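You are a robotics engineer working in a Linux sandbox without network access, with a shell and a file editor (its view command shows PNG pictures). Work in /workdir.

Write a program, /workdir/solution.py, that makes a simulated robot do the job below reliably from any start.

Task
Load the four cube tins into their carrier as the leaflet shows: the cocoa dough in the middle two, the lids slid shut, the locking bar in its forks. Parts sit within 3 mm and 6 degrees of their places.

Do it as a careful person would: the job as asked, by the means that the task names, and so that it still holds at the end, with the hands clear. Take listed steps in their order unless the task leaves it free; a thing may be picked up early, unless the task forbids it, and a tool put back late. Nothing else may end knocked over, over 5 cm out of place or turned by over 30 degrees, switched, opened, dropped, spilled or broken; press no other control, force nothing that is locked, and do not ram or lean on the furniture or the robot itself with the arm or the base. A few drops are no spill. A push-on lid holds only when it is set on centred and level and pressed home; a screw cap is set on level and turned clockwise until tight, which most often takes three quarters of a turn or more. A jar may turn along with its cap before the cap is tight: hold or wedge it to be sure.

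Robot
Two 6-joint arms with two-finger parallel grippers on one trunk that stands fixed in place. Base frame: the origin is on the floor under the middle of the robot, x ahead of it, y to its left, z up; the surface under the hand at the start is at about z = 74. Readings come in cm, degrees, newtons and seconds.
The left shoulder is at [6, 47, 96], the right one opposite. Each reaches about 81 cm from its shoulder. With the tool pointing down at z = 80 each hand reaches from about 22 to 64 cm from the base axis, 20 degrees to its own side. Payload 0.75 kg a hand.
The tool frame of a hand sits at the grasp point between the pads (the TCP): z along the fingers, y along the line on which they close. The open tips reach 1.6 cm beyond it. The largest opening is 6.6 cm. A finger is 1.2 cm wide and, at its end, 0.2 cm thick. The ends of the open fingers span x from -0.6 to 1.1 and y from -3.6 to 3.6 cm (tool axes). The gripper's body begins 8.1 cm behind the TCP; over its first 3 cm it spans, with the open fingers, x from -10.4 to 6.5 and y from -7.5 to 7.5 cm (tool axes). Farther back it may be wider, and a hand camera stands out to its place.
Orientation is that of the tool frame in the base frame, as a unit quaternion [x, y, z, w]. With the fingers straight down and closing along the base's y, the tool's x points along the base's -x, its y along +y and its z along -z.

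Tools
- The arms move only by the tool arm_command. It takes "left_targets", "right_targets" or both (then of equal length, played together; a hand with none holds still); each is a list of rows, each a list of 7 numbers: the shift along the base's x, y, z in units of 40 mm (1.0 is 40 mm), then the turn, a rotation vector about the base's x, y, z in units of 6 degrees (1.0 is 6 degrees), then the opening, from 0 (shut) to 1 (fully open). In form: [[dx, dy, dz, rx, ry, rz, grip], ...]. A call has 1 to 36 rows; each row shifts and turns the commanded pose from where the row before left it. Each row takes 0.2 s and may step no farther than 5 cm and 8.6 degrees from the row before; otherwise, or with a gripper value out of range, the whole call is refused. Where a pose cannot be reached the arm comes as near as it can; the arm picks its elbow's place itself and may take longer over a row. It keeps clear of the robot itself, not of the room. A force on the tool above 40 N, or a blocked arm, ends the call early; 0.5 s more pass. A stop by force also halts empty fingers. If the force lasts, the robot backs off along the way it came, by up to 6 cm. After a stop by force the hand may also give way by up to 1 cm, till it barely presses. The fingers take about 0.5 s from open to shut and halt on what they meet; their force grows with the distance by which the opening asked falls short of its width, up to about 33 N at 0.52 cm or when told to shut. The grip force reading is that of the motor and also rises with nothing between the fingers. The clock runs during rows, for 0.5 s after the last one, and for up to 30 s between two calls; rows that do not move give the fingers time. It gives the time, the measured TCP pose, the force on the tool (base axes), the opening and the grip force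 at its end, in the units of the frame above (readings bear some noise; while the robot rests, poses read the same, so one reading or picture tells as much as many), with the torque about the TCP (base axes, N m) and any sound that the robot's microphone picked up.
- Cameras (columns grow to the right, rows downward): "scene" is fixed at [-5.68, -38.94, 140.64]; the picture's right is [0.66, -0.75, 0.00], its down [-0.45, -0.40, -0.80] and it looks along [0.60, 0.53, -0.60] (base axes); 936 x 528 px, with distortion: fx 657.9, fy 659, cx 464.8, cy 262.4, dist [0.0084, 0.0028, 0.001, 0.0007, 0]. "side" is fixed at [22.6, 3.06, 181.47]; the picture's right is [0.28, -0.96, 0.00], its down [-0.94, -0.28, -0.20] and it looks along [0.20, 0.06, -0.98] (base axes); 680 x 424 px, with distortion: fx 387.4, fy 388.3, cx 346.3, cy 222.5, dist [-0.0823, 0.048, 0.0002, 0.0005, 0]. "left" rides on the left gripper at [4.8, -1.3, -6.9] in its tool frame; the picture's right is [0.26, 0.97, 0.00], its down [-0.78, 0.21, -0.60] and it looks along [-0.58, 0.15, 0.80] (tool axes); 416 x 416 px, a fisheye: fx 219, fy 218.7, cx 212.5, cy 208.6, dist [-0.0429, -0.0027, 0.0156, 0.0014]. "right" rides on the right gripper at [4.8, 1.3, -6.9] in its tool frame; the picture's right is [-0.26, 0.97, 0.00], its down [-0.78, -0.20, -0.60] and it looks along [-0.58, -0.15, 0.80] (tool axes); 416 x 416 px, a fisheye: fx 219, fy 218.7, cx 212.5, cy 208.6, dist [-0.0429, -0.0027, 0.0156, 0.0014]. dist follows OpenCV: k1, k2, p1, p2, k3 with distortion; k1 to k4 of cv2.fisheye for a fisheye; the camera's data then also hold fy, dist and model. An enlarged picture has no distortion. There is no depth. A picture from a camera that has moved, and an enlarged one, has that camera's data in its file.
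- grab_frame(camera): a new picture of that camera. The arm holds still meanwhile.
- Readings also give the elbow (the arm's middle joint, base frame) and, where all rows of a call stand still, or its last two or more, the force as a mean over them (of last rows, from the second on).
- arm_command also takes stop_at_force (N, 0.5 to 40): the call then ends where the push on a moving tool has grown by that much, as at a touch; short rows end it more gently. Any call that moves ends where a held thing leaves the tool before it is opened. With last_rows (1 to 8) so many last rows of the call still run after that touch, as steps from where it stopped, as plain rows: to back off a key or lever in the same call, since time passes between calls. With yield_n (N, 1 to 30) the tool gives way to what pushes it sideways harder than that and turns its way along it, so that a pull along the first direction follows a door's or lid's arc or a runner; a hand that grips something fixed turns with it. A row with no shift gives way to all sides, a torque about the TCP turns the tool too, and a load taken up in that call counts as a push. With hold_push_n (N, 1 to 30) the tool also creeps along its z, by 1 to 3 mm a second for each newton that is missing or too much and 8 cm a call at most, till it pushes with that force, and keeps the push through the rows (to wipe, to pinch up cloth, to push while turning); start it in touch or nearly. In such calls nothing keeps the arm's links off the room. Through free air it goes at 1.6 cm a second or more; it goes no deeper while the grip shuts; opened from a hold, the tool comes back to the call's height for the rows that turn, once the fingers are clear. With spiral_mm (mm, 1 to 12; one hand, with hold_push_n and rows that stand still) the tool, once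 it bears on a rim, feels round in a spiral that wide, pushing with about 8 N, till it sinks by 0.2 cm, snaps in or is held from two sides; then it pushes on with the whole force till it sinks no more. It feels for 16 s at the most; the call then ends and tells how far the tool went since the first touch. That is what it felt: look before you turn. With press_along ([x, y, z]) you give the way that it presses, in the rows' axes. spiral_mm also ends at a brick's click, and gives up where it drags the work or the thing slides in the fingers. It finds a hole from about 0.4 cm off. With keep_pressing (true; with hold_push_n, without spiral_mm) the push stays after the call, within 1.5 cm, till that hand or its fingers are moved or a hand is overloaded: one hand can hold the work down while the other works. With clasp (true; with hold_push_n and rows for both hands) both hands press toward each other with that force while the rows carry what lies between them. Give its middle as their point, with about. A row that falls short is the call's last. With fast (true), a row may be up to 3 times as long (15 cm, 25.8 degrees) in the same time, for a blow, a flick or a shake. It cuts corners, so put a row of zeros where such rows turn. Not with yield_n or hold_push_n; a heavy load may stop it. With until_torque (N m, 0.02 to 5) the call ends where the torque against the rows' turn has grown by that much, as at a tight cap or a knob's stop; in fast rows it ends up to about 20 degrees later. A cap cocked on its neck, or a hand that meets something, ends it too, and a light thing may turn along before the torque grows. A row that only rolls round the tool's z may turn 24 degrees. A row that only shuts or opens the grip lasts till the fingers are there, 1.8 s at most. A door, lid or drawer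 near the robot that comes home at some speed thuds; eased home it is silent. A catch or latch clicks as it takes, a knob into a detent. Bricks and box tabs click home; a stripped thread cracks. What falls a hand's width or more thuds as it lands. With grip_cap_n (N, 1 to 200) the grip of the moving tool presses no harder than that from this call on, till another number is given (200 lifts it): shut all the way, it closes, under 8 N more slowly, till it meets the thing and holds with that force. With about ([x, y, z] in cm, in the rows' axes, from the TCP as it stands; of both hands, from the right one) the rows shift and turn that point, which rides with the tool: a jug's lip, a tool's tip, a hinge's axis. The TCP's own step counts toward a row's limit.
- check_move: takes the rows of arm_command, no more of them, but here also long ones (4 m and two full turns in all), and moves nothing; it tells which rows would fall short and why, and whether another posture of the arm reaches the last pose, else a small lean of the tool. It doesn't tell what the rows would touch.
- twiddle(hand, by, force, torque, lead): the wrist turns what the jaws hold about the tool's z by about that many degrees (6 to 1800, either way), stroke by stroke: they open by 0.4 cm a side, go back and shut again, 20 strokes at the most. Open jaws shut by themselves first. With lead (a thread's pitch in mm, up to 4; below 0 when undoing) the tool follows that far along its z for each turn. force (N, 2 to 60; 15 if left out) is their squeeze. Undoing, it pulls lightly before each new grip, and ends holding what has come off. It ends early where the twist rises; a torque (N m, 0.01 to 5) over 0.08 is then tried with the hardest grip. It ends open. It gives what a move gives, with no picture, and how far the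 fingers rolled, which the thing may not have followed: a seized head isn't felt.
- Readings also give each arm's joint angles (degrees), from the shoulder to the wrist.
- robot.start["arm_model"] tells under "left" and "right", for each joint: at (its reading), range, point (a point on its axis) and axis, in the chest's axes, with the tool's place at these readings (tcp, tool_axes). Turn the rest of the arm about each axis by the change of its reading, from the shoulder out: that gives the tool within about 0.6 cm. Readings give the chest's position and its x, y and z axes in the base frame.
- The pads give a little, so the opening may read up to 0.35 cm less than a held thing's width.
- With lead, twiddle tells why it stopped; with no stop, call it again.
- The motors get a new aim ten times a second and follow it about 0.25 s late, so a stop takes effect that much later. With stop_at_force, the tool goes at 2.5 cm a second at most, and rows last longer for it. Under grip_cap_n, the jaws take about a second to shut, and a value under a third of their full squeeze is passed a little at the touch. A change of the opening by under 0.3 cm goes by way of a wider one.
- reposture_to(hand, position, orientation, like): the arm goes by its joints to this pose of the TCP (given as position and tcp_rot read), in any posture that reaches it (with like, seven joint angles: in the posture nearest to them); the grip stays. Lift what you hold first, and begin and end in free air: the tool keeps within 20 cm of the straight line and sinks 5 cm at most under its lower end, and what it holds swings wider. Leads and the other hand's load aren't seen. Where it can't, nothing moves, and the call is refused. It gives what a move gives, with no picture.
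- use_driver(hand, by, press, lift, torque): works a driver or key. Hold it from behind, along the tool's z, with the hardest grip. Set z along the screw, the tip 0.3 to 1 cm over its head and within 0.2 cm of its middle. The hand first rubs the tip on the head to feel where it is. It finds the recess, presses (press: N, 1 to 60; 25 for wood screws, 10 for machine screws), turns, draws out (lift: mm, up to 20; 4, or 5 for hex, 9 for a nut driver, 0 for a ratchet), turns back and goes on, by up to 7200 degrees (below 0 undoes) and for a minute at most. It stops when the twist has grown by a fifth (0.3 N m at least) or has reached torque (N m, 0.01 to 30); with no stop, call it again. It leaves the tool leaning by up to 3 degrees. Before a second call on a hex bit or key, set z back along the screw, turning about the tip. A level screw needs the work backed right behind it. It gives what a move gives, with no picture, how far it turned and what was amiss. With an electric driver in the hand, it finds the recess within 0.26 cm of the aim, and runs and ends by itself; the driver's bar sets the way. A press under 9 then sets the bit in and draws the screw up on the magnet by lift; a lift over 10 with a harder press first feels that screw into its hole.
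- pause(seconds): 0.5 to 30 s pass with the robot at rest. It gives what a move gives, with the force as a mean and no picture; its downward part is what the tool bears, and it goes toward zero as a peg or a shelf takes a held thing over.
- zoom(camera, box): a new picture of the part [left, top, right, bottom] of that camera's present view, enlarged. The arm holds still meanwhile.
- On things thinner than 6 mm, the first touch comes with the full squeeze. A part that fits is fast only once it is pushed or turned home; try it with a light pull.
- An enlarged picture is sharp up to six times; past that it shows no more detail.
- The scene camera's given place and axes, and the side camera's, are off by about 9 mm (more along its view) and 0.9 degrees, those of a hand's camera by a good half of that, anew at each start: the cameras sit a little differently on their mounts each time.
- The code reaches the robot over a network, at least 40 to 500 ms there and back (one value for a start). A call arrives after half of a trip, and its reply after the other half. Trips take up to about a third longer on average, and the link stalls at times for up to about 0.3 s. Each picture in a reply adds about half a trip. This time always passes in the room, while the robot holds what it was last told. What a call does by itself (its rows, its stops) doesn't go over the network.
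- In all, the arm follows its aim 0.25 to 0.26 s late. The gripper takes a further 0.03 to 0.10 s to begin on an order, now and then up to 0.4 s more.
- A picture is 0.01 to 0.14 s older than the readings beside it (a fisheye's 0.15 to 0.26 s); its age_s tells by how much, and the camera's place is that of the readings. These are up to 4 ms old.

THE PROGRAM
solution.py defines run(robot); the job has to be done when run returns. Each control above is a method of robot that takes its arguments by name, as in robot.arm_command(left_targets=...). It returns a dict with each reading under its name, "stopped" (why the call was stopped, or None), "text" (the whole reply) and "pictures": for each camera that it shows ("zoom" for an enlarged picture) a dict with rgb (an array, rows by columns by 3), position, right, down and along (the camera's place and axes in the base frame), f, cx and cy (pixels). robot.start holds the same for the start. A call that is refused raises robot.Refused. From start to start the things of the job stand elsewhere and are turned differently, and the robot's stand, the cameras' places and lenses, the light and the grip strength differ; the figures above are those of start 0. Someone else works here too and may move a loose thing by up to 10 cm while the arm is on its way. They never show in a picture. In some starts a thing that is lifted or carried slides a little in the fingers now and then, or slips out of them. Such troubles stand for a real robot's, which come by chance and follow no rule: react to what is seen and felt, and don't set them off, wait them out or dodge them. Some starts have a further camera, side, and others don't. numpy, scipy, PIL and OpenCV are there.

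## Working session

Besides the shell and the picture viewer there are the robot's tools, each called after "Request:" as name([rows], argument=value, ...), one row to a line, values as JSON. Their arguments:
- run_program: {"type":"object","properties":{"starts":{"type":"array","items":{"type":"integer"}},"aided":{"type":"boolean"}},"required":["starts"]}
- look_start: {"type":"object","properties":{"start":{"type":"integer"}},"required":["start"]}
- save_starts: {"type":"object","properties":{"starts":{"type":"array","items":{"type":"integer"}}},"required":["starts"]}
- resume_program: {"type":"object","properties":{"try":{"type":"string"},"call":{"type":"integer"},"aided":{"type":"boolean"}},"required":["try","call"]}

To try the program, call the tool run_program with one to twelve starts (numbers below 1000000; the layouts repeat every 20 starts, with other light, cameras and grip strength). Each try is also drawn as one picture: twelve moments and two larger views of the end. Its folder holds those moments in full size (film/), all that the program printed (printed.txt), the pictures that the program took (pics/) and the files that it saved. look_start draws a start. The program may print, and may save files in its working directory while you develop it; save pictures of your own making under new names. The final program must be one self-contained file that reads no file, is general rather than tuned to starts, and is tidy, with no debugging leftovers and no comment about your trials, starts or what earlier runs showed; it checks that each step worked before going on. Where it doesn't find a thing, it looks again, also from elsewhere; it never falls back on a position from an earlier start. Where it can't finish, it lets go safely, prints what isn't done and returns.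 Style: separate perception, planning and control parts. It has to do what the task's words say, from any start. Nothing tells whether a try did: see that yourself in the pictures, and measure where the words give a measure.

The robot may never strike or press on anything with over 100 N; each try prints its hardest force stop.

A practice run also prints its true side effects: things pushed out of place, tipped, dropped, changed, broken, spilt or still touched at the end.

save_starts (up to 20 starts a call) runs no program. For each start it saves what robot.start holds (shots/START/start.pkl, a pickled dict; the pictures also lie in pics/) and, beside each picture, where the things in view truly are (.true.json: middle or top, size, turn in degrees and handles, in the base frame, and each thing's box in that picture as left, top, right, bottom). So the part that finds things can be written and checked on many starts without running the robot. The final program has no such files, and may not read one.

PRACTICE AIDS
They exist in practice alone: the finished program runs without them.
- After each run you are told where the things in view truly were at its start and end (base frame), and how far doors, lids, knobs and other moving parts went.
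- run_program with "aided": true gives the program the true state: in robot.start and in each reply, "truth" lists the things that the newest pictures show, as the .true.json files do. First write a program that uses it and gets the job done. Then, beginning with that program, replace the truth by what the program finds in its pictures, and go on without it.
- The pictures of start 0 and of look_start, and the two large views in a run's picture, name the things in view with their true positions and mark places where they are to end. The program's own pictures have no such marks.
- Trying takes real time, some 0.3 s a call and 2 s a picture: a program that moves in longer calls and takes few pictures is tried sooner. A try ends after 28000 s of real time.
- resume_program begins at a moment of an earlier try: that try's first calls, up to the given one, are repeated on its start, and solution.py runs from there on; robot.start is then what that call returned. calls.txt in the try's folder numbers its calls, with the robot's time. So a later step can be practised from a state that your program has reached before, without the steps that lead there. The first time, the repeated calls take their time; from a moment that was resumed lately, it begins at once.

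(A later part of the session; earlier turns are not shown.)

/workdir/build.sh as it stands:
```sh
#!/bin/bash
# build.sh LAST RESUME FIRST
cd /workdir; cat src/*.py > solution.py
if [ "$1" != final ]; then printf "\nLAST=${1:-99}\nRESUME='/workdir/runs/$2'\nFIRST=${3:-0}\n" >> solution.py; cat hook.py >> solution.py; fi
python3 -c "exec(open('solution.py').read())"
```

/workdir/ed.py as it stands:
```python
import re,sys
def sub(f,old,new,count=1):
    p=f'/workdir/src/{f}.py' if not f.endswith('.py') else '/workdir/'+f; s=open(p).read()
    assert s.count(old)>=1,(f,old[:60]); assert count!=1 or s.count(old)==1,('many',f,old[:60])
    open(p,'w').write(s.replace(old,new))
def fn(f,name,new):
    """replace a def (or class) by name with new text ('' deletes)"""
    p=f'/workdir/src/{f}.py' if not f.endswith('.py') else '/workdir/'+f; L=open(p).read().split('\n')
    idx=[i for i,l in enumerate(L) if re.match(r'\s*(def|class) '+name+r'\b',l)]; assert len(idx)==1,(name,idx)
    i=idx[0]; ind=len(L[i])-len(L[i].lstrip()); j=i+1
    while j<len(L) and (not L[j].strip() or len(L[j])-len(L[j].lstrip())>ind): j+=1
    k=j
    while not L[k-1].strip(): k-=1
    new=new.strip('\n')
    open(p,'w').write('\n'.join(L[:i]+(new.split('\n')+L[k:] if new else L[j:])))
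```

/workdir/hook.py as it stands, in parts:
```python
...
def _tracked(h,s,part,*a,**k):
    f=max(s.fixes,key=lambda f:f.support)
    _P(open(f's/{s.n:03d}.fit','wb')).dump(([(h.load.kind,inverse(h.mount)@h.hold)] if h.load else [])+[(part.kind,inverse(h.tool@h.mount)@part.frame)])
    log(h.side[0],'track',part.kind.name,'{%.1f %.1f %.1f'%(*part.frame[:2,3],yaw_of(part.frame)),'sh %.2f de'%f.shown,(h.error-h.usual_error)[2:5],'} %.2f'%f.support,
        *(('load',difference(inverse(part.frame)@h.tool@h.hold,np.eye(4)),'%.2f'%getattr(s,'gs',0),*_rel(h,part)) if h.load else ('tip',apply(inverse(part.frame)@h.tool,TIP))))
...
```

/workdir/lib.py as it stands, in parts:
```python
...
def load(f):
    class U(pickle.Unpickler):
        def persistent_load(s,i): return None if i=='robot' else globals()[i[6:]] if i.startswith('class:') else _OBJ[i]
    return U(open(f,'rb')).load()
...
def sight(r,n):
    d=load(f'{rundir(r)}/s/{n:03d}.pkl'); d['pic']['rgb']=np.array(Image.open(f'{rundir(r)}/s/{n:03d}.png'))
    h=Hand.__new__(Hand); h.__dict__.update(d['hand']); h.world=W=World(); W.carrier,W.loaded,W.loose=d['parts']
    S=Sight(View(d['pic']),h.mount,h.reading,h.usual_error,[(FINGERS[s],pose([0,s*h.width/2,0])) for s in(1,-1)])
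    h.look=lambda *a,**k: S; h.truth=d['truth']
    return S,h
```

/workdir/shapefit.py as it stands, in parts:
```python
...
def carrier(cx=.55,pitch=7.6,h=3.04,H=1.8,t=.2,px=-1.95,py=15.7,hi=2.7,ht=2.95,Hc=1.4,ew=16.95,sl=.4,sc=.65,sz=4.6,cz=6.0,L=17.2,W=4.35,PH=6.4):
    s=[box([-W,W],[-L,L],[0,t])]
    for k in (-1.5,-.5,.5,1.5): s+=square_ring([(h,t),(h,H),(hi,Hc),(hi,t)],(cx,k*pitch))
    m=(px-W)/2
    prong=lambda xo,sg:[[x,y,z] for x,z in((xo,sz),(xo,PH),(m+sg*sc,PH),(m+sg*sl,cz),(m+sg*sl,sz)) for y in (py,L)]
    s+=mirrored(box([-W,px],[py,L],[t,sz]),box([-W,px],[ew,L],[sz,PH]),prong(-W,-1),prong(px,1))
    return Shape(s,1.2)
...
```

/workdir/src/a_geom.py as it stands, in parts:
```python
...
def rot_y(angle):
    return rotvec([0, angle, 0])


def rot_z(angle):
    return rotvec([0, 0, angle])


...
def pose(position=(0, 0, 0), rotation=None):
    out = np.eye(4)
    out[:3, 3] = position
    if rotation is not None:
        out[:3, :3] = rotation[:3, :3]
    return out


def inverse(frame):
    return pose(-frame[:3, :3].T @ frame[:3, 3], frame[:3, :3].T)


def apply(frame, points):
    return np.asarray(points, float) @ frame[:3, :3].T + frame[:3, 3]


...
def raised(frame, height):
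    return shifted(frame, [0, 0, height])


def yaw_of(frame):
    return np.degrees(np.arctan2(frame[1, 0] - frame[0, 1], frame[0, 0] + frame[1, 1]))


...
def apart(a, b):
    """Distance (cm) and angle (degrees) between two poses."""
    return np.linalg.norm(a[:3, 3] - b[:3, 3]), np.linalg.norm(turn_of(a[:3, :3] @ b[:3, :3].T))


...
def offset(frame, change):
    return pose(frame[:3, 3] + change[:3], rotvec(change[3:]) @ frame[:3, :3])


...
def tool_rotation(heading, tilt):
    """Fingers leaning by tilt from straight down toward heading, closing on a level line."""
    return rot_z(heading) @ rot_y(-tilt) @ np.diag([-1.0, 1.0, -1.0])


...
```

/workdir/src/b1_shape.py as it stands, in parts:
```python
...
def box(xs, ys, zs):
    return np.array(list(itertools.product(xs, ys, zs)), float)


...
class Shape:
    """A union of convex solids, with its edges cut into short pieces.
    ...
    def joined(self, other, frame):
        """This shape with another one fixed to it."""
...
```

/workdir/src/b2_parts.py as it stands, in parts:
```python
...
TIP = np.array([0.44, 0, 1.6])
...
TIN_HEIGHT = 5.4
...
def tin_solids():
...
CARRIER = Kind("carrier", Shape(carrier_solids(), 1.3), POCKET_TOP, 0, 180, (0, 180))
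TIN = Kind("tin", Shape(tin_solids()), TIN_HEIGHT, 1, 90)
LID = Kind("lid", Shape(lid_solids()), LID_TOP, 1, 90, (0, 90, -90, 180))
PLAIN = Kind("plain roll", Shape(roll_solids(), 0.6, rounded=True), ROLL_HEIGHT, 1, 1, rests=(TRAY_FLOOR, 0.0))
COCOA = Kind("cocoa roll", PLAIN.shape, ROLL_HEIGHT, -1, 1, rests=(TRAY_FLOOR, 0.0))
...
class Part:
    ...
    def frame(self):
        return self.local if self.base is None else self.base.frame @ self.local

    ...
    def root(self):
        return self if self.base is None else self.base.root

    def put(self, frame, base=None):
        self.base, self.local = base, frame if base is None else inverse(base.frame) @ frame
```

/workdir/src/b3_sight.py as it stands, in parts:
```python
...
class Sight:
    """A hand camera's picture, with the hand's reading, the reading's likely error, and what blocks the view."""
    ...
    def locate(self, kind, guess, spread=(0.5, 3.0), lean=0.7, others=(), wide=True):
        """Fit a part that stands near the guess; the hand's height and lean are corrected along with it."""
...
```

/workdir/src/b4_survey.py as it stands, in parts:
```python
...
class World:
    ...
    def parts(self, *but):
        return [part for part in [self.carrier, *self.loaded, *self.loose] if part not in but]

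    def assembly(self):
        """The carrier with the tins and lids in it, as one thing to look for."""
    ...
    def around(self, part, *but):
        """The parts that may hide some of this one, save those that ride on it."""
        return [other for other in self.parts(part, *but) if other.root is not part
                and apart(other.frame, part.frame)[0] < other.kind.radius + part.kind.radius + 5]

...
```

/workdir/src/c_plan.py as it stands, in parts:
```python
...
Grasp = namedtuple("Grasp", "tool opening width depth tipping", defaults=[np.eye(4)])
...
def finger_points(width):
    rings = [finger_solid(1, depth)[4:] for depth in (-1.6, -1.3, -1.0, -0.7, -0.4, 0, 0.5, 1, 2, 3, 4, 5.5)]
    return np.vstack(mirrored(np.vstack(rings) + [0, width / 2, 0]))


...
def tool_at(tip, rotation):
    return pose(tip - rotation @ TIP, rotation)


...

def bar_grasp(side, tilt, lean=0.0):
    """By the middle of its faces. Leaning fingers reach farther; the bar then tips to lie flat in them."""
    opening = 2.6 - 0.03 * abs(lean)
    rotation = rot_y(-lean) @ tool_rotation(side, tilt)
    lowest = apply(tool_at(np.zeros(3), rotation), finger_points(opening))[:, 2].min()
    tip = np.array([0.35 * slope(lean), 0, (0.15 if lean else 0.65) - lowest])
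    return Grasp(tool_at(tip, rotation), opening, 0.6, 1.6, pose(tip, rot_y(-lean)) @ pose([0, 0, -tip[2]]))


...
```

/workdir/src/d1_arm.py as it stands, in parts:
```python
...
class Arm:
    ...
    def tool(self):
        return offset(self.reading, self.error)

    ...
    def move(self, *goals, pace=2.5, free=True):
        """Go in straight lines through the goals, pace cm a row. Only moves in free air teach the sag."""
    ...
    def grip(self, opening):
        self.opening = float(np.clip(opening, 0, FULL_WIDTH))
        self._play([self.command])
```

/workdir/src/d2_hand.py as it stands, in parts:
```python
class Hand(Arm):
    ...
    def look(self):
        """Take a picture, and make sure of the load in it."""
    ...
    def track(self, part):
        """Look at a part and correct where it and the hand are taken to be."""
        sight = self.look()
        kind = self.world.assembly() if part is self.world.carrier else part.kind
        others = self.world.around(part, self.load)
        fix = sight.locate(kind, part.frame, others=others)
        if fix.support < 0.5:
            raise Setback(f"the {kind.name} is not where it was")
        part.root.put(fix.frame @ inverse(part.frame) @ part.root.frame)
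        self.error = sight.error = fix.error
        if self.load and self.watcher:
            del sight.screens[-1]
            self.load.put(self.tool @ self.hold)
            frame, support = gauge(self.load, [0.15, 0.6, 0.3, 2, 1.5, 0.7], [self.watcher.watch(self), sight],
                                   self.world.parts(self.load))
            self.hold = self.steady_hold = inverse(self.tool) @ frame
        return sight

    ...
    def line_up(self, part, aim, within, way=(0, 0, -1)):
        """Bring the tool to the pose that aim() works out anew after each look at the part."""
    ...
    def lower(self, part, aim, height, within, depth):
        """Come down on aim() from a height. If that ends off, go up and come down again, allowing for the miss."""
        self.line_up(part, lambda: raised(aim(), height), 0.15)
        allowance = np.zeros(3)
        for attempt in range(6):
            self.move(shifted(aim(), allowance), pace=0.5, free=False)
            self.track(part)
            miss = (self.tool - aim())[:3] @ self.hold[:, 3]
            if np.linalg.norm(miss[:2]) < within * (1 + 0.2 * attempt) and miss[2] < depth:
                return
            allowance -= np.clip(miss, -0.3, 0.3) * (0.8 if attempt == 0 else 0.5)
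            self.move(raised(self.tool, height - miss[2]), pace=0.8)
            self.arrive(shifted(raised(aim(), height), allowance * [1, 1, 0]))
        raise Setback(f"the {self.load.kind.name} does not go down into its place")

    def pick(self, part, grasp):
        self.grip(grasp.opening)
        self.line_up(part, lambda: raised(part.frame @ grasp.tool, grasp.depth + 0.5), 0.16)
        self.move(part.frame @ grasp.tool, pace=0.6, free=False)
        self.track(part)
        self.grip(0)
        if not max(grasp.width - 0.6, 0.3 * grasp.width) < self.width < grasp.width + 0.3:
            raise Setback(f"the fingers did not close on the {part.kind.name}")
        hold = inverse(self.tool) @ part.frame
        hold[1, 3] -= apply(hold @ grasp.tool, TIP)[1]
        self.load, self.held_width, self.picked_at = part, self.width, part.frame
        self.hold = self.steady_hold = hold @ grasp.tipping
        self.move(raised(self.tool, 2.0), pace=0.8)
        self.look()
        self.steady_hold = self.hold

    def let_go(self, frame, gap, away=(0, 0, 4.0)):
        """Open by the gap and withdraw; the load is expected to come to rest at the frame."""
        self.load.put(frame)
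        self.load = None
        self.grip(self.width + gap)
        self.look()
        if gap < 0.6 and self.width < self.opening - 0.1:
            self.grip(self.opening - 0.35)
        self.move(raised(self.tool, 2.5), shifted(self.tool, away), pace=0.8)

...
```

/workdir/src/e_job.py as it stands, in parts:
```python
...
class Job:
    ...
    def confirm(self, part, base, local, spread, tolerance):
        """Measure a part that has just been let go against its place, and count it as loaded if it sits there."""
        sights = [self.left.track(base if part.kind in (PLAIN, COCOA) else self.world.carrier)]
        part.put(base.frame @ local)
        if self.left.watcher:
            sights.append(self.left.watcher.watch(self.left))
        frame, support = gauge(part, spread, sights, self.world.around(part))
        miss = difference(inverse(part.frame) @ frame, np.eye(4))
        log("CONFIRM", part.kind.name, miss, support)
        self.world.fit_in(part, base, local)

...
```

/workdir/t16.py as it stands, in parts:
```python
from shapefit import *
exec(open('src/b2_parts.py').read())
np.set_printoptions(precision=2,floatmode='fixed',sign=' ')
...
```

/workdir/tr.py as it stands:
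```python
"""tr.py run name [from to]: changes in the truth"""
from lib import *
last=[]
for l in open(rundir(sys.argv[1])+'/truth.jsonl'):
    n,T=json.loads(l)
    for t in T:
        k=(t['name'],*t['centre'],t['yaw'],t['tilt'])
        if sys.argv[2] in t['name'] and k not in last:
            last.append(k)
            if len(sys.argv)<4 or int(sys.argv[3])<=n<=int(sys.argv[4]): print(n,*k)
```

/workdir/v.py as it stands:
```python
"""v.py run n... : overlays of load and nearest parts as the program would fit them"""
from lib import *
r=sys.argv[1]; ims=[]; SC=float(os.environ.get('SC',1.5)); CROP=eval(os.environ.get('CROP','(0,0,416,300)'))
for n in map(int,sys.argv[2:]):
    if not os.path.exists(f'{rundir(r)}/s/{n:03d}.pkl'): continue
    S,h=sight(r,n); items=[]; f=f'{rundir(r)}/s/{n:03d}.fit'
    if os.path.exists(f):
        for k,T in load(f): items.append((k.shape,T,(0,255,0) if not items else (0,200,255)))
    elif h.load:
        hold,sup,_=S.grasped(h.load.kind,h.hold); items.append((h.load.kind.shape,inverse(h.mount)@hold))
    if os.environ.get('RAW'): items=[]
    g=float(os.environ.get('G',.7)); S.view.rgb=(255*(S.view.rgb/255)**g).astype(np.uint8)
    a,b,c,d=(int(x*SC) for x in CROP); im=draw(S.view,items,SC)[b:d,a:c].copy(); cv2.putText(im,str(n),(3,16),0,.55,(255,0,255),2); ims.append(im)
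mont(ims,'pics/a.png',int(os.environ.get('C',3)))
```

View /workdir/pics/a.png

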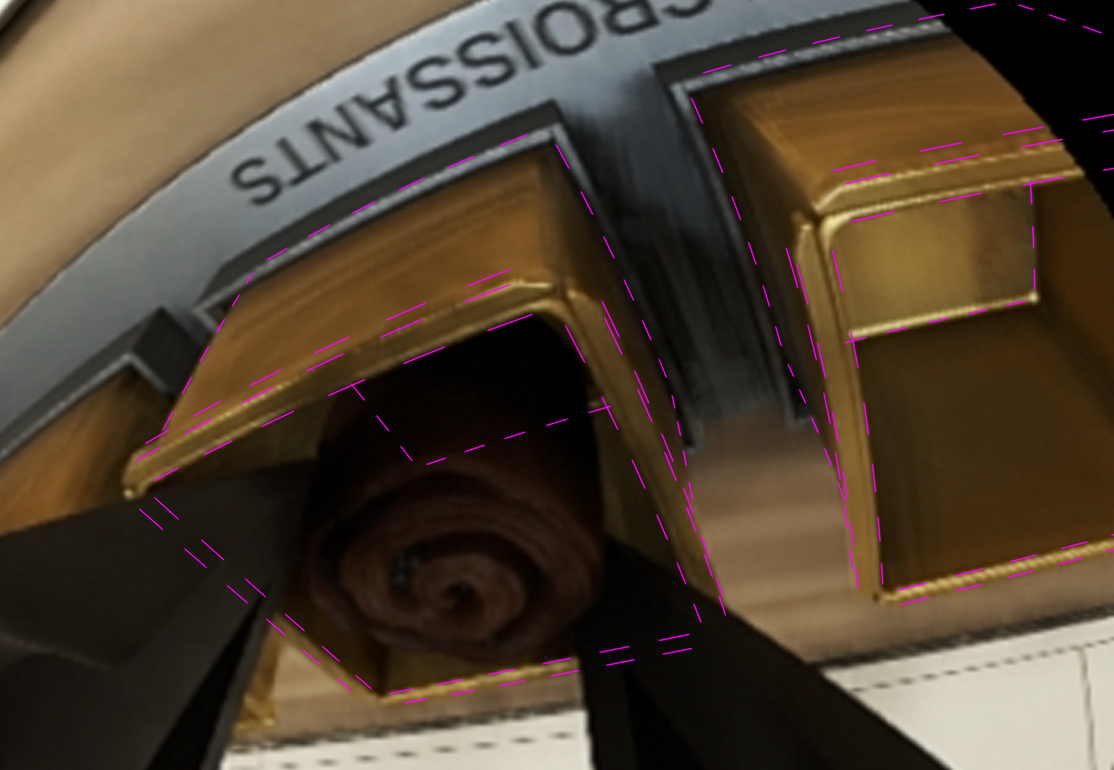

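```bash
cd /workdir && python3 -c "
from lib import *
for n in (58,102,126,138,144,152,170,174,176,180,184,188):
    S,h=sight('019_start0',n); print(n,['%.6f'%x for x in np.linalg.svd(h.world.carrier.frame[:3,:3])[1]])
"
```

```text
58 ['1.000000', '1.000000', '1.000000']
102 ['1.000000', '1.000000', '1.000000']
126 ['1.000000', '1.000000', '1.000000']
138 ['1.000000', '1.000000', '1.000000']
144 ['1.000005', '1.000002', '0.999999']
152 ['1.000047', '1.000015', '0.999988']
170 ['1.000420', '1.000138', '0.999894']
174 ['1.003786', '1.001247', '0.999046']
176 ['1.011402', '1.003744', '0.997140']
180 ['1.034599', '1.011275', '0.991444']
184 ['1.107428', '1.034208', '0.974551']
188 ['1.358148', '1.106174', '0.925581']
```

```bash
cd /workdir && python3 - <<'E'
from ed import *
fn('a_geom','inverse','''def inverse(frame):
    return np.linalg.inv(frame)''')
sub('lib.py',"    S=Sight(View","    if W.carrier: W.carrier.local=pose(W.carrier.local[:3,3],rot_z(yaw_of(W.carrier.local)))\n    S=Sight(View")
E
cat > t28.py <<'E'
from lib import *
def tin(inner,outer,floor=.12):
    wall = [[x, side * y, z] for x, y in ((inner, inner), (2.7, 2.6)) for side in (1, -1) for z in (floor, TIN_HEIGHT)]
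    rim = [[x, side * y, z] for x, y in ((inner, inner), (2.75, 2.75), (outer, 2.55)) for side in (1, -1) for z in (TIN_HEIGHT - 0.3, TIN_HEIGHT)]
    sides = [np.array(solid) @ rot_z(90 * k).T for k in range(4) for solid in (wall, rim)]
    fl = np.vstack([box([-2.7, 2.7], [-2.6, 2.6], [0.03, floor]), box([-2.6, 2.6], [-2.7, 2.7], [0.03, floor])])
    return Shape(sides + [fl],worth=lambda m:1.*(np.abs(m[:,2]-TIN_HEIGHT+.3)>.01))
def variant(W,tin,sh,wc,wo):
    shape=sh
    for p in [W.carrier]+W.loaded:
        if p is tin or p.kind not in (CARRIER,TIN): continue
        s=copy.copy(sh if p.kind is TIN else p.kind.shape); s.worth=s.worth*(wc if p.kind is CARRIER else wo)
        shape=shape.joined(s,inverse(tin.frame)@p.frame)
    k=copy.copy(TIN); k.shape=shape; k.tint=0; return k
D=[]
for n in (138,140,142,144,148,152,170,172,174,176,180,184,188):
    S,h=sight('019_start0',n); W=h.world
    t=W.loaded[0 if n<160 else 1]
    if n>=176: W.carrier.local=C0
    C0=W.carrier.local
    S.screens.append((h.load.kind.shape,inverse(h.mount)@h.hold))
    T=h.truth; f=h.tool@h.hold
    a=min((x for x in T if x['name']=='cube tin'),key=lambda x:np.hypot(*(x['centre'][:2]-t.frame[:2,3])))
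    b=min((x for x in T if 'roll' in x['name']),key=lambda x:np.hypot(*(x['centre'][:2]-f[:2,3])))
    D.append((n,S,h,t,rot_z(-yaw_of(t.frame))@(np.array(b['centre'])-a['centre'])+[0,0,.7]))
for nm,sh in (('old',TIN.shape),('2.6',tin(2.6,2.95)),('2.63',tin(2.63,2.91)),('2.6/2.9',tin(2.6,2.9))):
  for wc,wo in ((1e-6,1e-6),(.3,.3),(1,1)):
    E=[]
    for n,S,h,t,tr in D:
        fx=S.locate(variant(h.world,t,sh,wc,wo),t.frame)
        E.append([*(apply(inverse(fx.frame)@offset(h.reading,fx.error)@h.steady_hold,[0,0,2])-[0,0,2]-tr),*(fx.error-h.usual_error)[3:5],fx.support])
    print(nm,wc,np.mean(E,0),np.std(E,0))
E
python3 t28.py
```

```text
old 1e-06 [-0.05  0.07  0.01 -0.28 -0.18  0.71] [ 0.05  0.05  0.03  0.38  0.13  0.06]
old 0.3 [-0.01  0.04 -0.04 -0.21 -0.34  0.66] [ 0.03  0.04  0.03  0.18  0.07  0.05]
old 1 [ 0.01  0.00 -0.08 -0.02 -0.27  0.66] [ 0.03  0.03  0.03  0.15  0.06  0.04]
2.6 1e-06 [-0.02  0.05 -0.01 -0.32 -0.15  0.74] [ 0.06  0.04  0.03  0.39  0.16  0.04]
2.6 0.3 [ 0.01  0.03 -0.05 -0.19 -0.22  0.69] [ 0.04  0.03  0.03  0.18  0.11  0.04]
2.6 1 [ 0.03  0.01 -0.07 -0.06 -0.15  0.67] [ 0.04  0.03  0.03  0.13  0.12  0.04]
2.63 1e-06 [-0.04 -0.03 -0.01 -0.11 -0.36  0.67] [ 0.06  0.17  0.09  0.37  0.25  0.04]
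2.63 0.3 [-0.02  0.04 -0.04 -0.15 -0.39  0.63] [ 0.05  0.04  0.02  0.26  0.14  0.03]
2.63 1 [ 0.01  0.02 -0.05  0.06 -0.28  0.63] [ 0.04  0.04  0.04  0.35  0.16  0.04]
2.6/2.9 1e-06 [ 0.00 -0.00 -0.07 -0.15 -0.14  0.70] [ 0.08  0.12  0.06  0.34  0.15  0.03]
2.6/2.9 0.3 [ 0.03  0.01 -0.08 -0.14 -0.12  0.67] [ 0.05  0.03  0.03  0.22  0.15  0.03]
2.6/2.9 1 [ 0.04  0.01 -0.08 -0.06 -0.05  0.67] [ 0.05  0.03  0.03  0.18  0.14  0.03]
```

```bash
cd /workdir && python3 - <<'E'
from ed import *
sub('b2_parts','Shape(tin_solids()), TIN_HEIGHT','Shape(tin_solids(), 0.8, lambda middles: np.abs(middles[:, 2] - TIN_HEIGHT + 0.3) > 0.01), TIN_HEIGHT')
fn('c_plan','bar_grasp','''def bar_grasp(side, tilt, lean=0.0):
    """By the middle of its faces. Leaning fingers reach farther; the bar then tips to lie flat in them."""
    opening = 2.6
    rotation = rot_y(-lean) @ tool_rotation(side, tilt)
    lowest = apply(tool_at(np.zeros(3), rotation), finger_points(opening))[:, 2].min()
    tip = np.array([0, 0, np.interp(lean, [0, 10], [0.65, 0.1]) - lowest])
    return Grasp(tool_at(tip, rotation), opening, 0.6, 1.6, pose(tip, rot_y(-lean)) @ pose(-tip))''')
sub('d2_hand','''        kind = self.world.assembly() if part is self.world.carrier else part.kind
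        others = self.world.around(part, self.load)
        fix = sight.locate(kind, part.frame, others=others)
''','''        part = part.root
        kind = self.world.assembly() if part is self.world.carrier else part.kind
        fix = sight.locate(kind, part.frame, others=self.world.around(part, self.load))
''')
sub('d2_hand','part.root.put(fix.frame @ inverse(part.frame) @ part.root.frame)','part.put(fix.frame)')
sub('d2_hand','miss = (self.tool - aim())[:3] @ self.hold[:, 3]','miss = (self.tool - aim())[:3] @ (self.hold if self.load else pose(TIP))[:, 3]')
sub('d2_hand','f"the {self.load.kind.name} does not go down into its place"','f"the {self.side} hand does not come down true on the {part.kind.name}"')
sub('d2_hand','''        self.line_up(part, lambda: raised(part.frame @ grasp.tool, grasp.depth + 0.5), 0.16)
        self.move(part.frame @ grasp.tool, pace=0.6, free=False)
        self.track(part)
''','''        self.lower(part, lambda: part.frame @ grasp.tool, grasp.depth + 0.5, 0.35, 0.35)
''')
sub('d2_hand','''        self.grip(self.width + gap)
        self.look()
''','''        self.grip(self.width + gap)
''')
sub('e_job','self.left.track(base if part.kind in (PLAIN, COCOA) else self.world.carrier)','self.left.track(base)')
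sub('hook.py',"[(part.kind,inverse(h.tool@h.mount)@part.frame)])","[(p.kind,inverse(h.tool@h.mount)@p.frame) for p in h.world.parts() if p.root is part.root and p is not h.load])")
sub('hook.py',"f=max(s.fixes,key=lambda f:f.support)","f=max(s.fixes,key=lambda f:f.support)\n    if h.load and h.load.kind is LID and part.kind is CARRIER: part=min((p for p in h.world.loaded if p.kind is TIN),key=lambda p:apart(p.frame,h.tool)[0])")
E
./build.sh 99
```

```text
(no output)
```

Request:
run_program(starts=[1,2], aided=true)

```text
start 1: the program ran to its end; ended at 548 s after 317 calls; force stops 0; side effects: none; picture: runs/020_start1/film.png
truly, at the start (base frame, cm): tin carrier middle [58.7, 17.1, 77.2], turned -93.0 degrees; cube tin middle [40.3, 35.2, 76.7], turned -90.0 degrees; frozen plain dough roll middle [42.8, 25.5, 76.4], turned -90.0 degrees; sliding lid middle [42.9, -5.3, 75.4], turned -99.0 degrees; cube tin middle [34.1, 43.2, 76.7], turned -86.0 degrees; frozen cocoa dough roll middle [42.7, 11.5, 76.4], turned -20.0 degrees; sliding lid middle [33.4, -7.4, 75.4], turned -86.0 degrees; cube tin middle [59.2, 39.2, 76.7], turned -90.0 degrees; frozen cocoa dough roll middle [42.7, 4.5, 76.4], turned 50.0 degrees; sliding lid middle [54.0, -6.4, 75.4], turned -81.0 degrees; cube tin middle [47.9, 43.5, 76.7], turned -99.0 degrees; frozen plain dough roll middle [42.8, 18.5, 76.4], turned 120.0 degrees; sliding lid middle [65.7, -15.6, 75.4], turned -86.0 degrees; locking bar middle [69.1, 15.2, 74.8], turned -85.0 degrees; dough tray middle [42.8, 15.0, 74.4], turned -90.0 degrees; valve cage middle [46.5, -28.5, 75.5], turned -90.0 degrees
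truly, at the end (base frame, cm): tin carrier middle [58.7, 17.0, 77.2], turned -93.0 degrees; cube tin middle [59.2, 13.1, 77.1], turned -93.0 degrees; frozen plain dough roll middle [58.3, 5.7, 76.7], turned -141.0 degrees; sliding lid middle [42.9, -5.3, 75.4], turned -99.0 degrees; cube tin middle [58.7, 5.6, 77.1], turned -93.0 degrees; frozen cocoa dough roll middle [59.9, 12.6, 76.7], turned -51.0 degrees; sliding lid middle [33.4, -7.4, 75.4], turned -86.0 degrees; cube tin middle [59.8, 28.4, 77.1], turned -93.0 degrees; frozen cocoa dough roll middle [48.7, 8.0, 76.0], turned 27.0 degrees; sliding lid middle [54.0, -6.4, 75.4], turned -81.0 degrees; cube tin middle [59.5, 20.8, 77.1], turned -93.0 degrees; frozen plain dough roll middle [42.8, 18.5, 76.4], turned 120.0 degrees; sliding lid middle [65.7, -15.6, 75.4], turned -86.0 degrees; locking bar middle [54.6, 45.9, 74.8], turned -100.0 degrees; dough tray middle [42.8, 15.0, 74.4], turned -90.0 degrees; valve cage middle [46.5, -28.5, 75.5], turned -90.0 degrees
the cocoa roll slipped out of the fingers

start 2: the program ran to its end; ended at 335 s after 193 calls; force stops 0; side effects: none; picture: runs/020_start2/film.png
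truly, at the start (base frame, cm): tin carrier middle [57.6, 17.1, 77.2], turned -98.0 degrees; cube tin middle [43.0, 39.6, 76.7], turned -119.0 degrees; frozen plain dough roll middle [44.8, 29.1, 76.4], turned -97.0 degrees; sliding lid middle [42.1, -1.3, 75.4], turned -93.0 degrees; cube tin middle [39.8, 50.1, 76.7], turned -54.0 degrees; frozen cocoa dough roll middle [43.1, 15.2, 76.4], turned -27.0 degrees; sliding lid middle [38.9, -16.7, 75.4], turned -88.0 degrees; cube tin middle [65.0, 45.0, 76.7], turned -110.0 degrees; frozen cocoa dough roll middle [42.2, 8.3, 76.4], turned 43.0 degrees; sliding lid middle [54.0, -6.7, 75.4], turned -98.0 degrees; cube tin middle [56.2, 44.0, 76.7], turned -88.0 degrees; frozen plain dough roll middle [43.9, 22.1, 76.4], turned 113.0 degrees; sliding lid middle [65.7, -14.7, 75.4], turned -112.0 degrees; locking bar middle [71.0, 22.9, 74.8], turned -95.0 degrees; dough tray middle [43.5, 18.7, 74.4], turned -97.0 degrees; valve cage middle [46.5, -28.5, 75.5], turned -90.0 degrees
truly, at the end (base frame, cm): tin carrier middle [57.6, 17.1, 77.2], turned -98.0 degrees; cube tin middle [57.6, 13.3, 77.1], turned -98.0 degrees; frozen plain dough roll middle [56.3, 5.5, 76.7], turned -130.0 degrees; sliding lid middle [42.1, -1.3, 75.4], turned -93.0 degrees; cube tin middle [56.6, 5.8, 77.1], turned -98.0 degrees; frozen cocoa dough roll middle [57.7, 13.4, 76.7], turned -60.0 degrees; sliding lid middle [38.9, -16.7, 75.4], turned -88.0 degrees; cube tin middle [59.7, 28.3, 77.1], turned -98.0 degrees; frozen cocoa dough roll middle [42.2, 8.3, 76.4], turned 43.0 degrees; sliding lid middle [54.0, -6.7, 75.4], turned -98.0 degrees; cube tin middle [58.6, 20.8, 77.1], turned -98.0 degrees; frozen plain dough roll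 middle [43.9, 22.2, 76.4], turned 113.0 degrees; sliding lid middle [65.7, -14.7, 75.4], turned -112.0 degrees; locking bar middle [50.8, 34.1, 74.8], turned -89.0 degrees; dough tray middle [43.5, 18.7, 74.4], turned -97.0 degrees; leaflet middle [84.2, 16.7, 87.3], turned -90.0 degrees
the left arm is too short for a move
```

```bash
cd /workdir; ./lg 020_start1 | grep -v 'tip \[.*\]$\|grip'; ./lg 020_start2 | grep -v 'tip \[.*\]$\|grip'
```

```text
020_start1
[16] survey missing []
[16] == fetch_bar t 27.2 real 48
[16] BAR 35 28 [54.00 46.00] -10.0
[35] == load_tin 0 t 80.0 real 93
[59] l carrier x5 .68 load [.52 -11.32 .98 -.25 -.17 .48] .73 true [.51 -11.39 1.00] 1
[62] CONFIRM tin [.05 -.02 .10 -1.31 -.32 -.54] .8
[62] == load_tin 1 t 122.7 real 147
[86] l carrier x6 .72 load [.50 -3.77 .58 .14 -.30 .11] .70 true [.47 -3.78 .60] 0
[89] CONFIRM tin [.02 -.05 -.01 -.74 -.21 -.56] .8
[89] == load_tin 2 t 160.2 real 192
[109] l carrier x5 .75 load [.58 3.79 .39 -.09 -.41 .21] .74 true [.61 3.83 .40] 1
[112] CONFIRM tin [.07 -.04 -.03 -.78 -.01 -.06] .81
[112] == load_tin 3 t 192.5 real 231
[134] l carrier x4 .76 load [.55 11.37 .58 .01 -.61 -.26] .76 true [.56 11.44 .60] 1
[137] CONFIRM tin [.02 -.06 -.07 -1.02 .11 -.41] .76
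[137] == load_roll 0 t 226.8 real 265
[165] l tin x7 .64 load [-.12 -.04 1.61 -.04 .47 -.05] .67 true [-.10 -.00 1.70] 2
[168] CONFIRM plain roll [-.32 .06 .00 .00 -.00 -.00] .77 true [-.40 .09 -.40] 0
[168] == load_roll 1 t 276.4 real 309
[202] l tin x7 .71 load [-.09 -.03 1.25 -.31 .09 .04] .62 true [.00 -.00 1.30] 1
[204] SETBACK the left arm is too short for a move
[226] survey missing ['cocoa roll']
[226] == load_roll 1 t 367.0 real 400
[244] l tin x3 .74 load [.01 -.02 6.31 -.12 .12 -.07] .73 true [.10 .00 6.50] 1
[246] HOLD cocoa roll dtip [.16 -.14 -.03] turn [-.31 12.72 .16] .62
[258] l tin x4 .64 load [.34 -.10 4.03 -.41 -2.62 .46] .52 true [.09 .10 4.30] 3
[262] HOLD cocoa roll dtip [.03 -.05 -.56] turn [-.19 -2.99 -.02] .63
[262] l tin x1 .64 load [-.27 .47 3.89 -4.20 -3.78 .44] .63 true [-.43 .58 4.10] 5
[266] HOLD cocoa roll dtip [.07 -.07 -.37] turn [-.44 -4.79 -.39] .58
[266] l tin x1 .66 load [.07 -.13 3.93 -4.26 -5.11 .93] .58 true [-.11 .20 4.10] 4
[268] SETBACK the left hand does not come down true on the tin
[297] survey missing ['cocoa roll']
[297] == load_roll 1 t 503.1 real 529
[312] STOPPED stopped in row 12 (left hand): the held thing left the tool; the commanded pose is now the measured one
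[312] SETBACK the left arm was stopped: stopped in row 12 (left hand): the held thing left the tool; the commanded pose is now the measured one
[317] HOLD cocoa roll dtip [-.48 .41 .31] turn [.03 -34.57 .08] .22
[317] EXC [('withdraw', 1430), ('set_down', 1297), ('g', 1505), ('look', 1185)] Setback('the cocoa roll slipped out of the fingers')
020_start2
[16] survey missing []
[16] == fetch_bar t 28.1 real 46
[16] BAR 15 30 [51.00 33.00] .0
[28] HOLD bar dtip [-.07 .09 .36] turn [.47 -6.88 1.21] .61
[35] == load_tin 0 t 79.5 real 93
[53] l carrier x4 .67 load [.57 -11.31 .37 .17 -.10 -.20] .65 true [.56 -11.33 .40] 1
[56] CONFIRM tin [.04 .01 .05 -.97 .24 -.57] .75
[56] == load_tin 1 t 116.1 real 136
[76] l carrier x4 .65 load [.52 -3.78 .61 -.49 -.36 -.43] .68 true [.50 -3.77 .60] 1
[79] CONFIRM tin [.04 -.03 .01 -1.05 -.03 -.07] .75
[79] == load_tin 2 t 148.8 real 176
[99] l carrier x4 .66 load [.53 3.81 .50 -.28 -.31 -.46] .68 true [.52 3.80 .60] 0
[102] CONFIRM tin [.00 -.06 -.02 -.88 -.02 -.28] .71
[102] == load_tin 3 t 182.3 real 212
[120] l carrier x3 .68 load [.58 11.41 .52 -.07 -.28 -.20] .71 true [.63 11.38 .60] 0
[123] CONFIRM tin [.10 -.03 -.06 -.83 .28 .02] .72
[123] == load_roll 0 t 213.5 real 248
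[151] l tin x7 .63 load [-.05 .03 1.93 -.38 -.26 -.24] .67 true [-.00 .00 2.00] 1
[154] CONFIRM plain roll [-.29 -.28 .01 .01 .00 .00] .7 true [-.25 -.34 -.40] 0
[154] == load_roll 1 t 263.6 real 292
[186] l tin x9 .66 load [.08 .06 1.64 -.05 -.01 .47] .63 true [.10 .01 1.80] 1
[189] CONFIRM cocoa roll [.06 .05 .00 .00 .00 -.00] .58 true [.08 .11 -.40] 0
[189] == load_roll 2 t 328.6 real 352
[190] SETBACK the left arm is too short for a move
[193] EXC [('withdraw', 1433), ('move', 1126)] Setback('the left arm is too short for a move')
```

```bash
cd /workdir && ./lg 020_start1 144 206 | cut -c1-150; ./lg 020_start2 130 193 | cut -c1-150; python3 tr.py 020_start1 roll 160 215 | tail -12
```

```text
020_start1
[144] l plain roll .74 tip [.24 -.01 3.16]
[145] l grip .0 -> 3.47
[149] l tin .70 load [.31 -.43 8.29 .44 1.47 -.49] .74 true [.41 -.38 8.40] 3
[151] l tin .66 load [-.13 .44 6.34 -.01 .65 .05] .70 true [-.02 .50 6.40] 2
[153] l tin .69 load [-.15 -.06 6.35 .55 -.09 .35] .74 true [-.20 -.01 6.40] 2
[155] l tin .68 load [.12 .14 6.18 -.05 -.03 -.09] .73 true [.19 .21 6.30] 2
[157] l tin .64 load [.07 .33 1.84 -.03 -.24 .26] .59 true [.09 .30 2.00] 1
[161] l tin .61 load [-.21 -.14 1.77 .05 .11 .65] .65 true [-.19 -.11 1.90] 2
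[165] l tin .64 load [-.12 -.04 1.61 -.04 .47 -.05] .67 true [-.10 -.00 1.70] 2
[166] l grip 3.99 -> 3.94
[168] l tin .74 tip [1.23 -1.14 11.49]
[168] CONFIRM plain roll [-.32 .06 .00 .00 -.00 -.00] .77 true [-.40 .09 -.40] 0
[168] == load_roll 1 t 276.4 real 309
[169] l grip 5.2 -> 5.24
[171] l cocoa roll .87 tip [.20 .41 7.82]
[173] l cocoa roll .85 tip [.06 .12 5.28]
[175] l cocoa roll .84 tip [-.14 -.20 5.05]
[177] l cocoa roll .84 tip [.26 .19 4.96]
[179] l cocoa roll .84 tip [-.16 -.22 4.75]
[181] l cocoa roll .84 tip [.08 .02 5.15]
[183] l cocoa roll .79 tip [.12 .03 3.07]
[184] l grip .0 -> 3.46
[188] l tin .77 load [-.23 -.27 8.38 -.17 .48 -.10] .63 true [-.19 -.31 8.40] 2
[190] l tin .76 load [-.52 .18 5.76 .37 .92 .43] .65 true [-.41 .18 5.80] 2
[192] l tin .74 load [.29 -.18 7.19 -.89 -.63 -.20] .67 true [.31 -.19 7.20] 1
[194] l tin .75 load [-.21 .22 5.18 .60 .65 -.00] .64 true [-.11 .20 5.30] 2
[196] l tin .75 load [.09 .08 6.24 -.12 .37 -.12] .66 true [.10 .10 6.40] 1
[198] l tin .72 load [-.04 .14 2.00 .15 -.76 .67] .64 true [-.00 .10 2.10] 1
[202] l tin .71 load [-.09 -.03 1.25 -.31 .09 .04] .62 true [.00 -.00 1.30] 1
[203] l grip 4.01 -> 3.9
[204] l grip 3.66 -> 3.63
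[204] SETBACK the left arm is too short for a move
020_start2
[130] l plain roll .70 tip [-.07 .09 2.97]
[131] l grip .0 -> 3.41
[135] l tin .67 load [.20 -.05 7.81 .94 .79 .76] .66 true [.23 -.17 7.90] 1
[137] l tin .65 load [-.17 .18 6.94 .36 .18 -.09] .67 true [-.11 .09 7.00] 1
[139] l tin .65 load [-.21 .06 6.53 .12 .33 .31] .66 true [-.20 -.03 6.60] 1
[141] l tin .66 load [.15 .06 6.77 -.26 -.19 -.05] .70 true [.10 .01 6.90] 1
[143] l tin .61 load [-.11 .11 2.09 .12 -.04 .12] .61 true [.00 .00 2.20] 1
[147] l tin .64 load [.17 -.06 2.76 -.12 -.40 .14] .55 true [.21 -.07 2.80] 1
[151] l tin .63 load [-.05 .03 1.93 -.38 -.26 -.24] .67 true [-.00 .00 2.00] 1
[152] l grip 3.96 -> 3.9
[154] l tin .68 tip [1.27 -.63 10.99]
[154] CONFIRM plain roll [-.29 -.28 .01 .01 .00 .00] .7 true [-.25 -.34 -.40] 0
[154] == load_roll 1 t 263.6 real 292
[155] l grip 5.2 -> 5.24
[157] l cocoa roll .86 tip [-.43 .13 8.66]
[159] l cocoa roll .87 tip [.08 .00 5.13]
[161] l cocoa roll .80 tip [.05 .18 3.06]
[162] l grip .0 -> 3.5
[166] l tin .71 load [.29 .10 8.32 .15 .74 .40] .60 true [.20 .03 8.50] 1
[168] l tin .71 load [-.45 -.06 6.17 .15 .47 -.56] .58 true [-.49 -.07 6.30] 1
[170] l tin .71 load [.16 -.14 6.47 -.24 .00 .18] .56 true [.03 -.20 6.60] 0
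[172] l tin .71 load [-.16 .19 5.71 .44 -.02 -.15] .53 true [-.23 .17 5.80] 1
[174] l tin .69 load [.22 .05 6.69 -.41 -.06 .10] .58 true [.10 .01 6.80] 0
[176] l tin .72 load [-.07 .02 6.01 .40 .06 -.19] .55 true [-.10 -.01 6.10] 1
[178] l tin .69 load [-.13 -.03 1.63 .15 -.12 .12] .58 true [-.10 -.01 1.80] 1
[182] l tin .67 load [-.10 .10 2.21 .25 .06 .26] .60 true [-.11 .08 2.10] 1
[186] l tin .66 load [.08 .06 1.64 -.05 -.01 .47] .63 true [.10 .01 1.80] 1
[187] l grip 4.05 -> 4.08
[189] l tin .69 tip [1.10 -.61 10.83]
[189] CONFIRM cocoa roll [.06 .05 .00 .00 .00 -.00] .58 true [.08 .11 -.40] 0
[189] == load_roll 2 t 328.6 real 352
[190] l grip 5.2 -> 5.2
[190] SETBACK the left arm is too short for a move
[193] r grip 6.6 -> 6.6
[193] EXC [('withdraw', 1433), ('move', 1126)] Setback('the left arm is too short for a move')
161 frozen plain dough roll 58.5 5.5 78.3 -140.0 2
165 frozen plain dough roll 58.6 5.6 78.1 -141.0 2
168 frozen plain dough roll 58.3 5.7 76.7 -141.0 0
186 frozen cocoa dough roll 43.0 11.5 78.3 -21.0 0
188 frozen cocoa dough roll 58.9 12.9 84.8 -49.0 2
190 frozen cocoa dough roll 58.7 13.4 82.2 -49.0 2
192 frozen cocoa dough roll 59.4 13.0 83.6 -50.0 1
194 frozen cocoa dough roll 59.0 13.4 81.7 -49.0 2
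196 frozen cocoa dough roll 59.2 13.3 82.8 -49.0 1
198 frozen cocoa dough roll 59.1 13.3 78.5 -49.0 1
202 frozen cocoa dough roll 59.0 13.2 77.7 -49.0 1
212 frozen cocoa dough roll 59.0 13.4 76.7 -51.0 0
```

```bash
cd /workdir && RAW=1 SC=1.6 C=3 CROP="(50,20,380,280)" python3 v.py 020_start1 165 168 202 250 258 266
```

```text
(no output)
```

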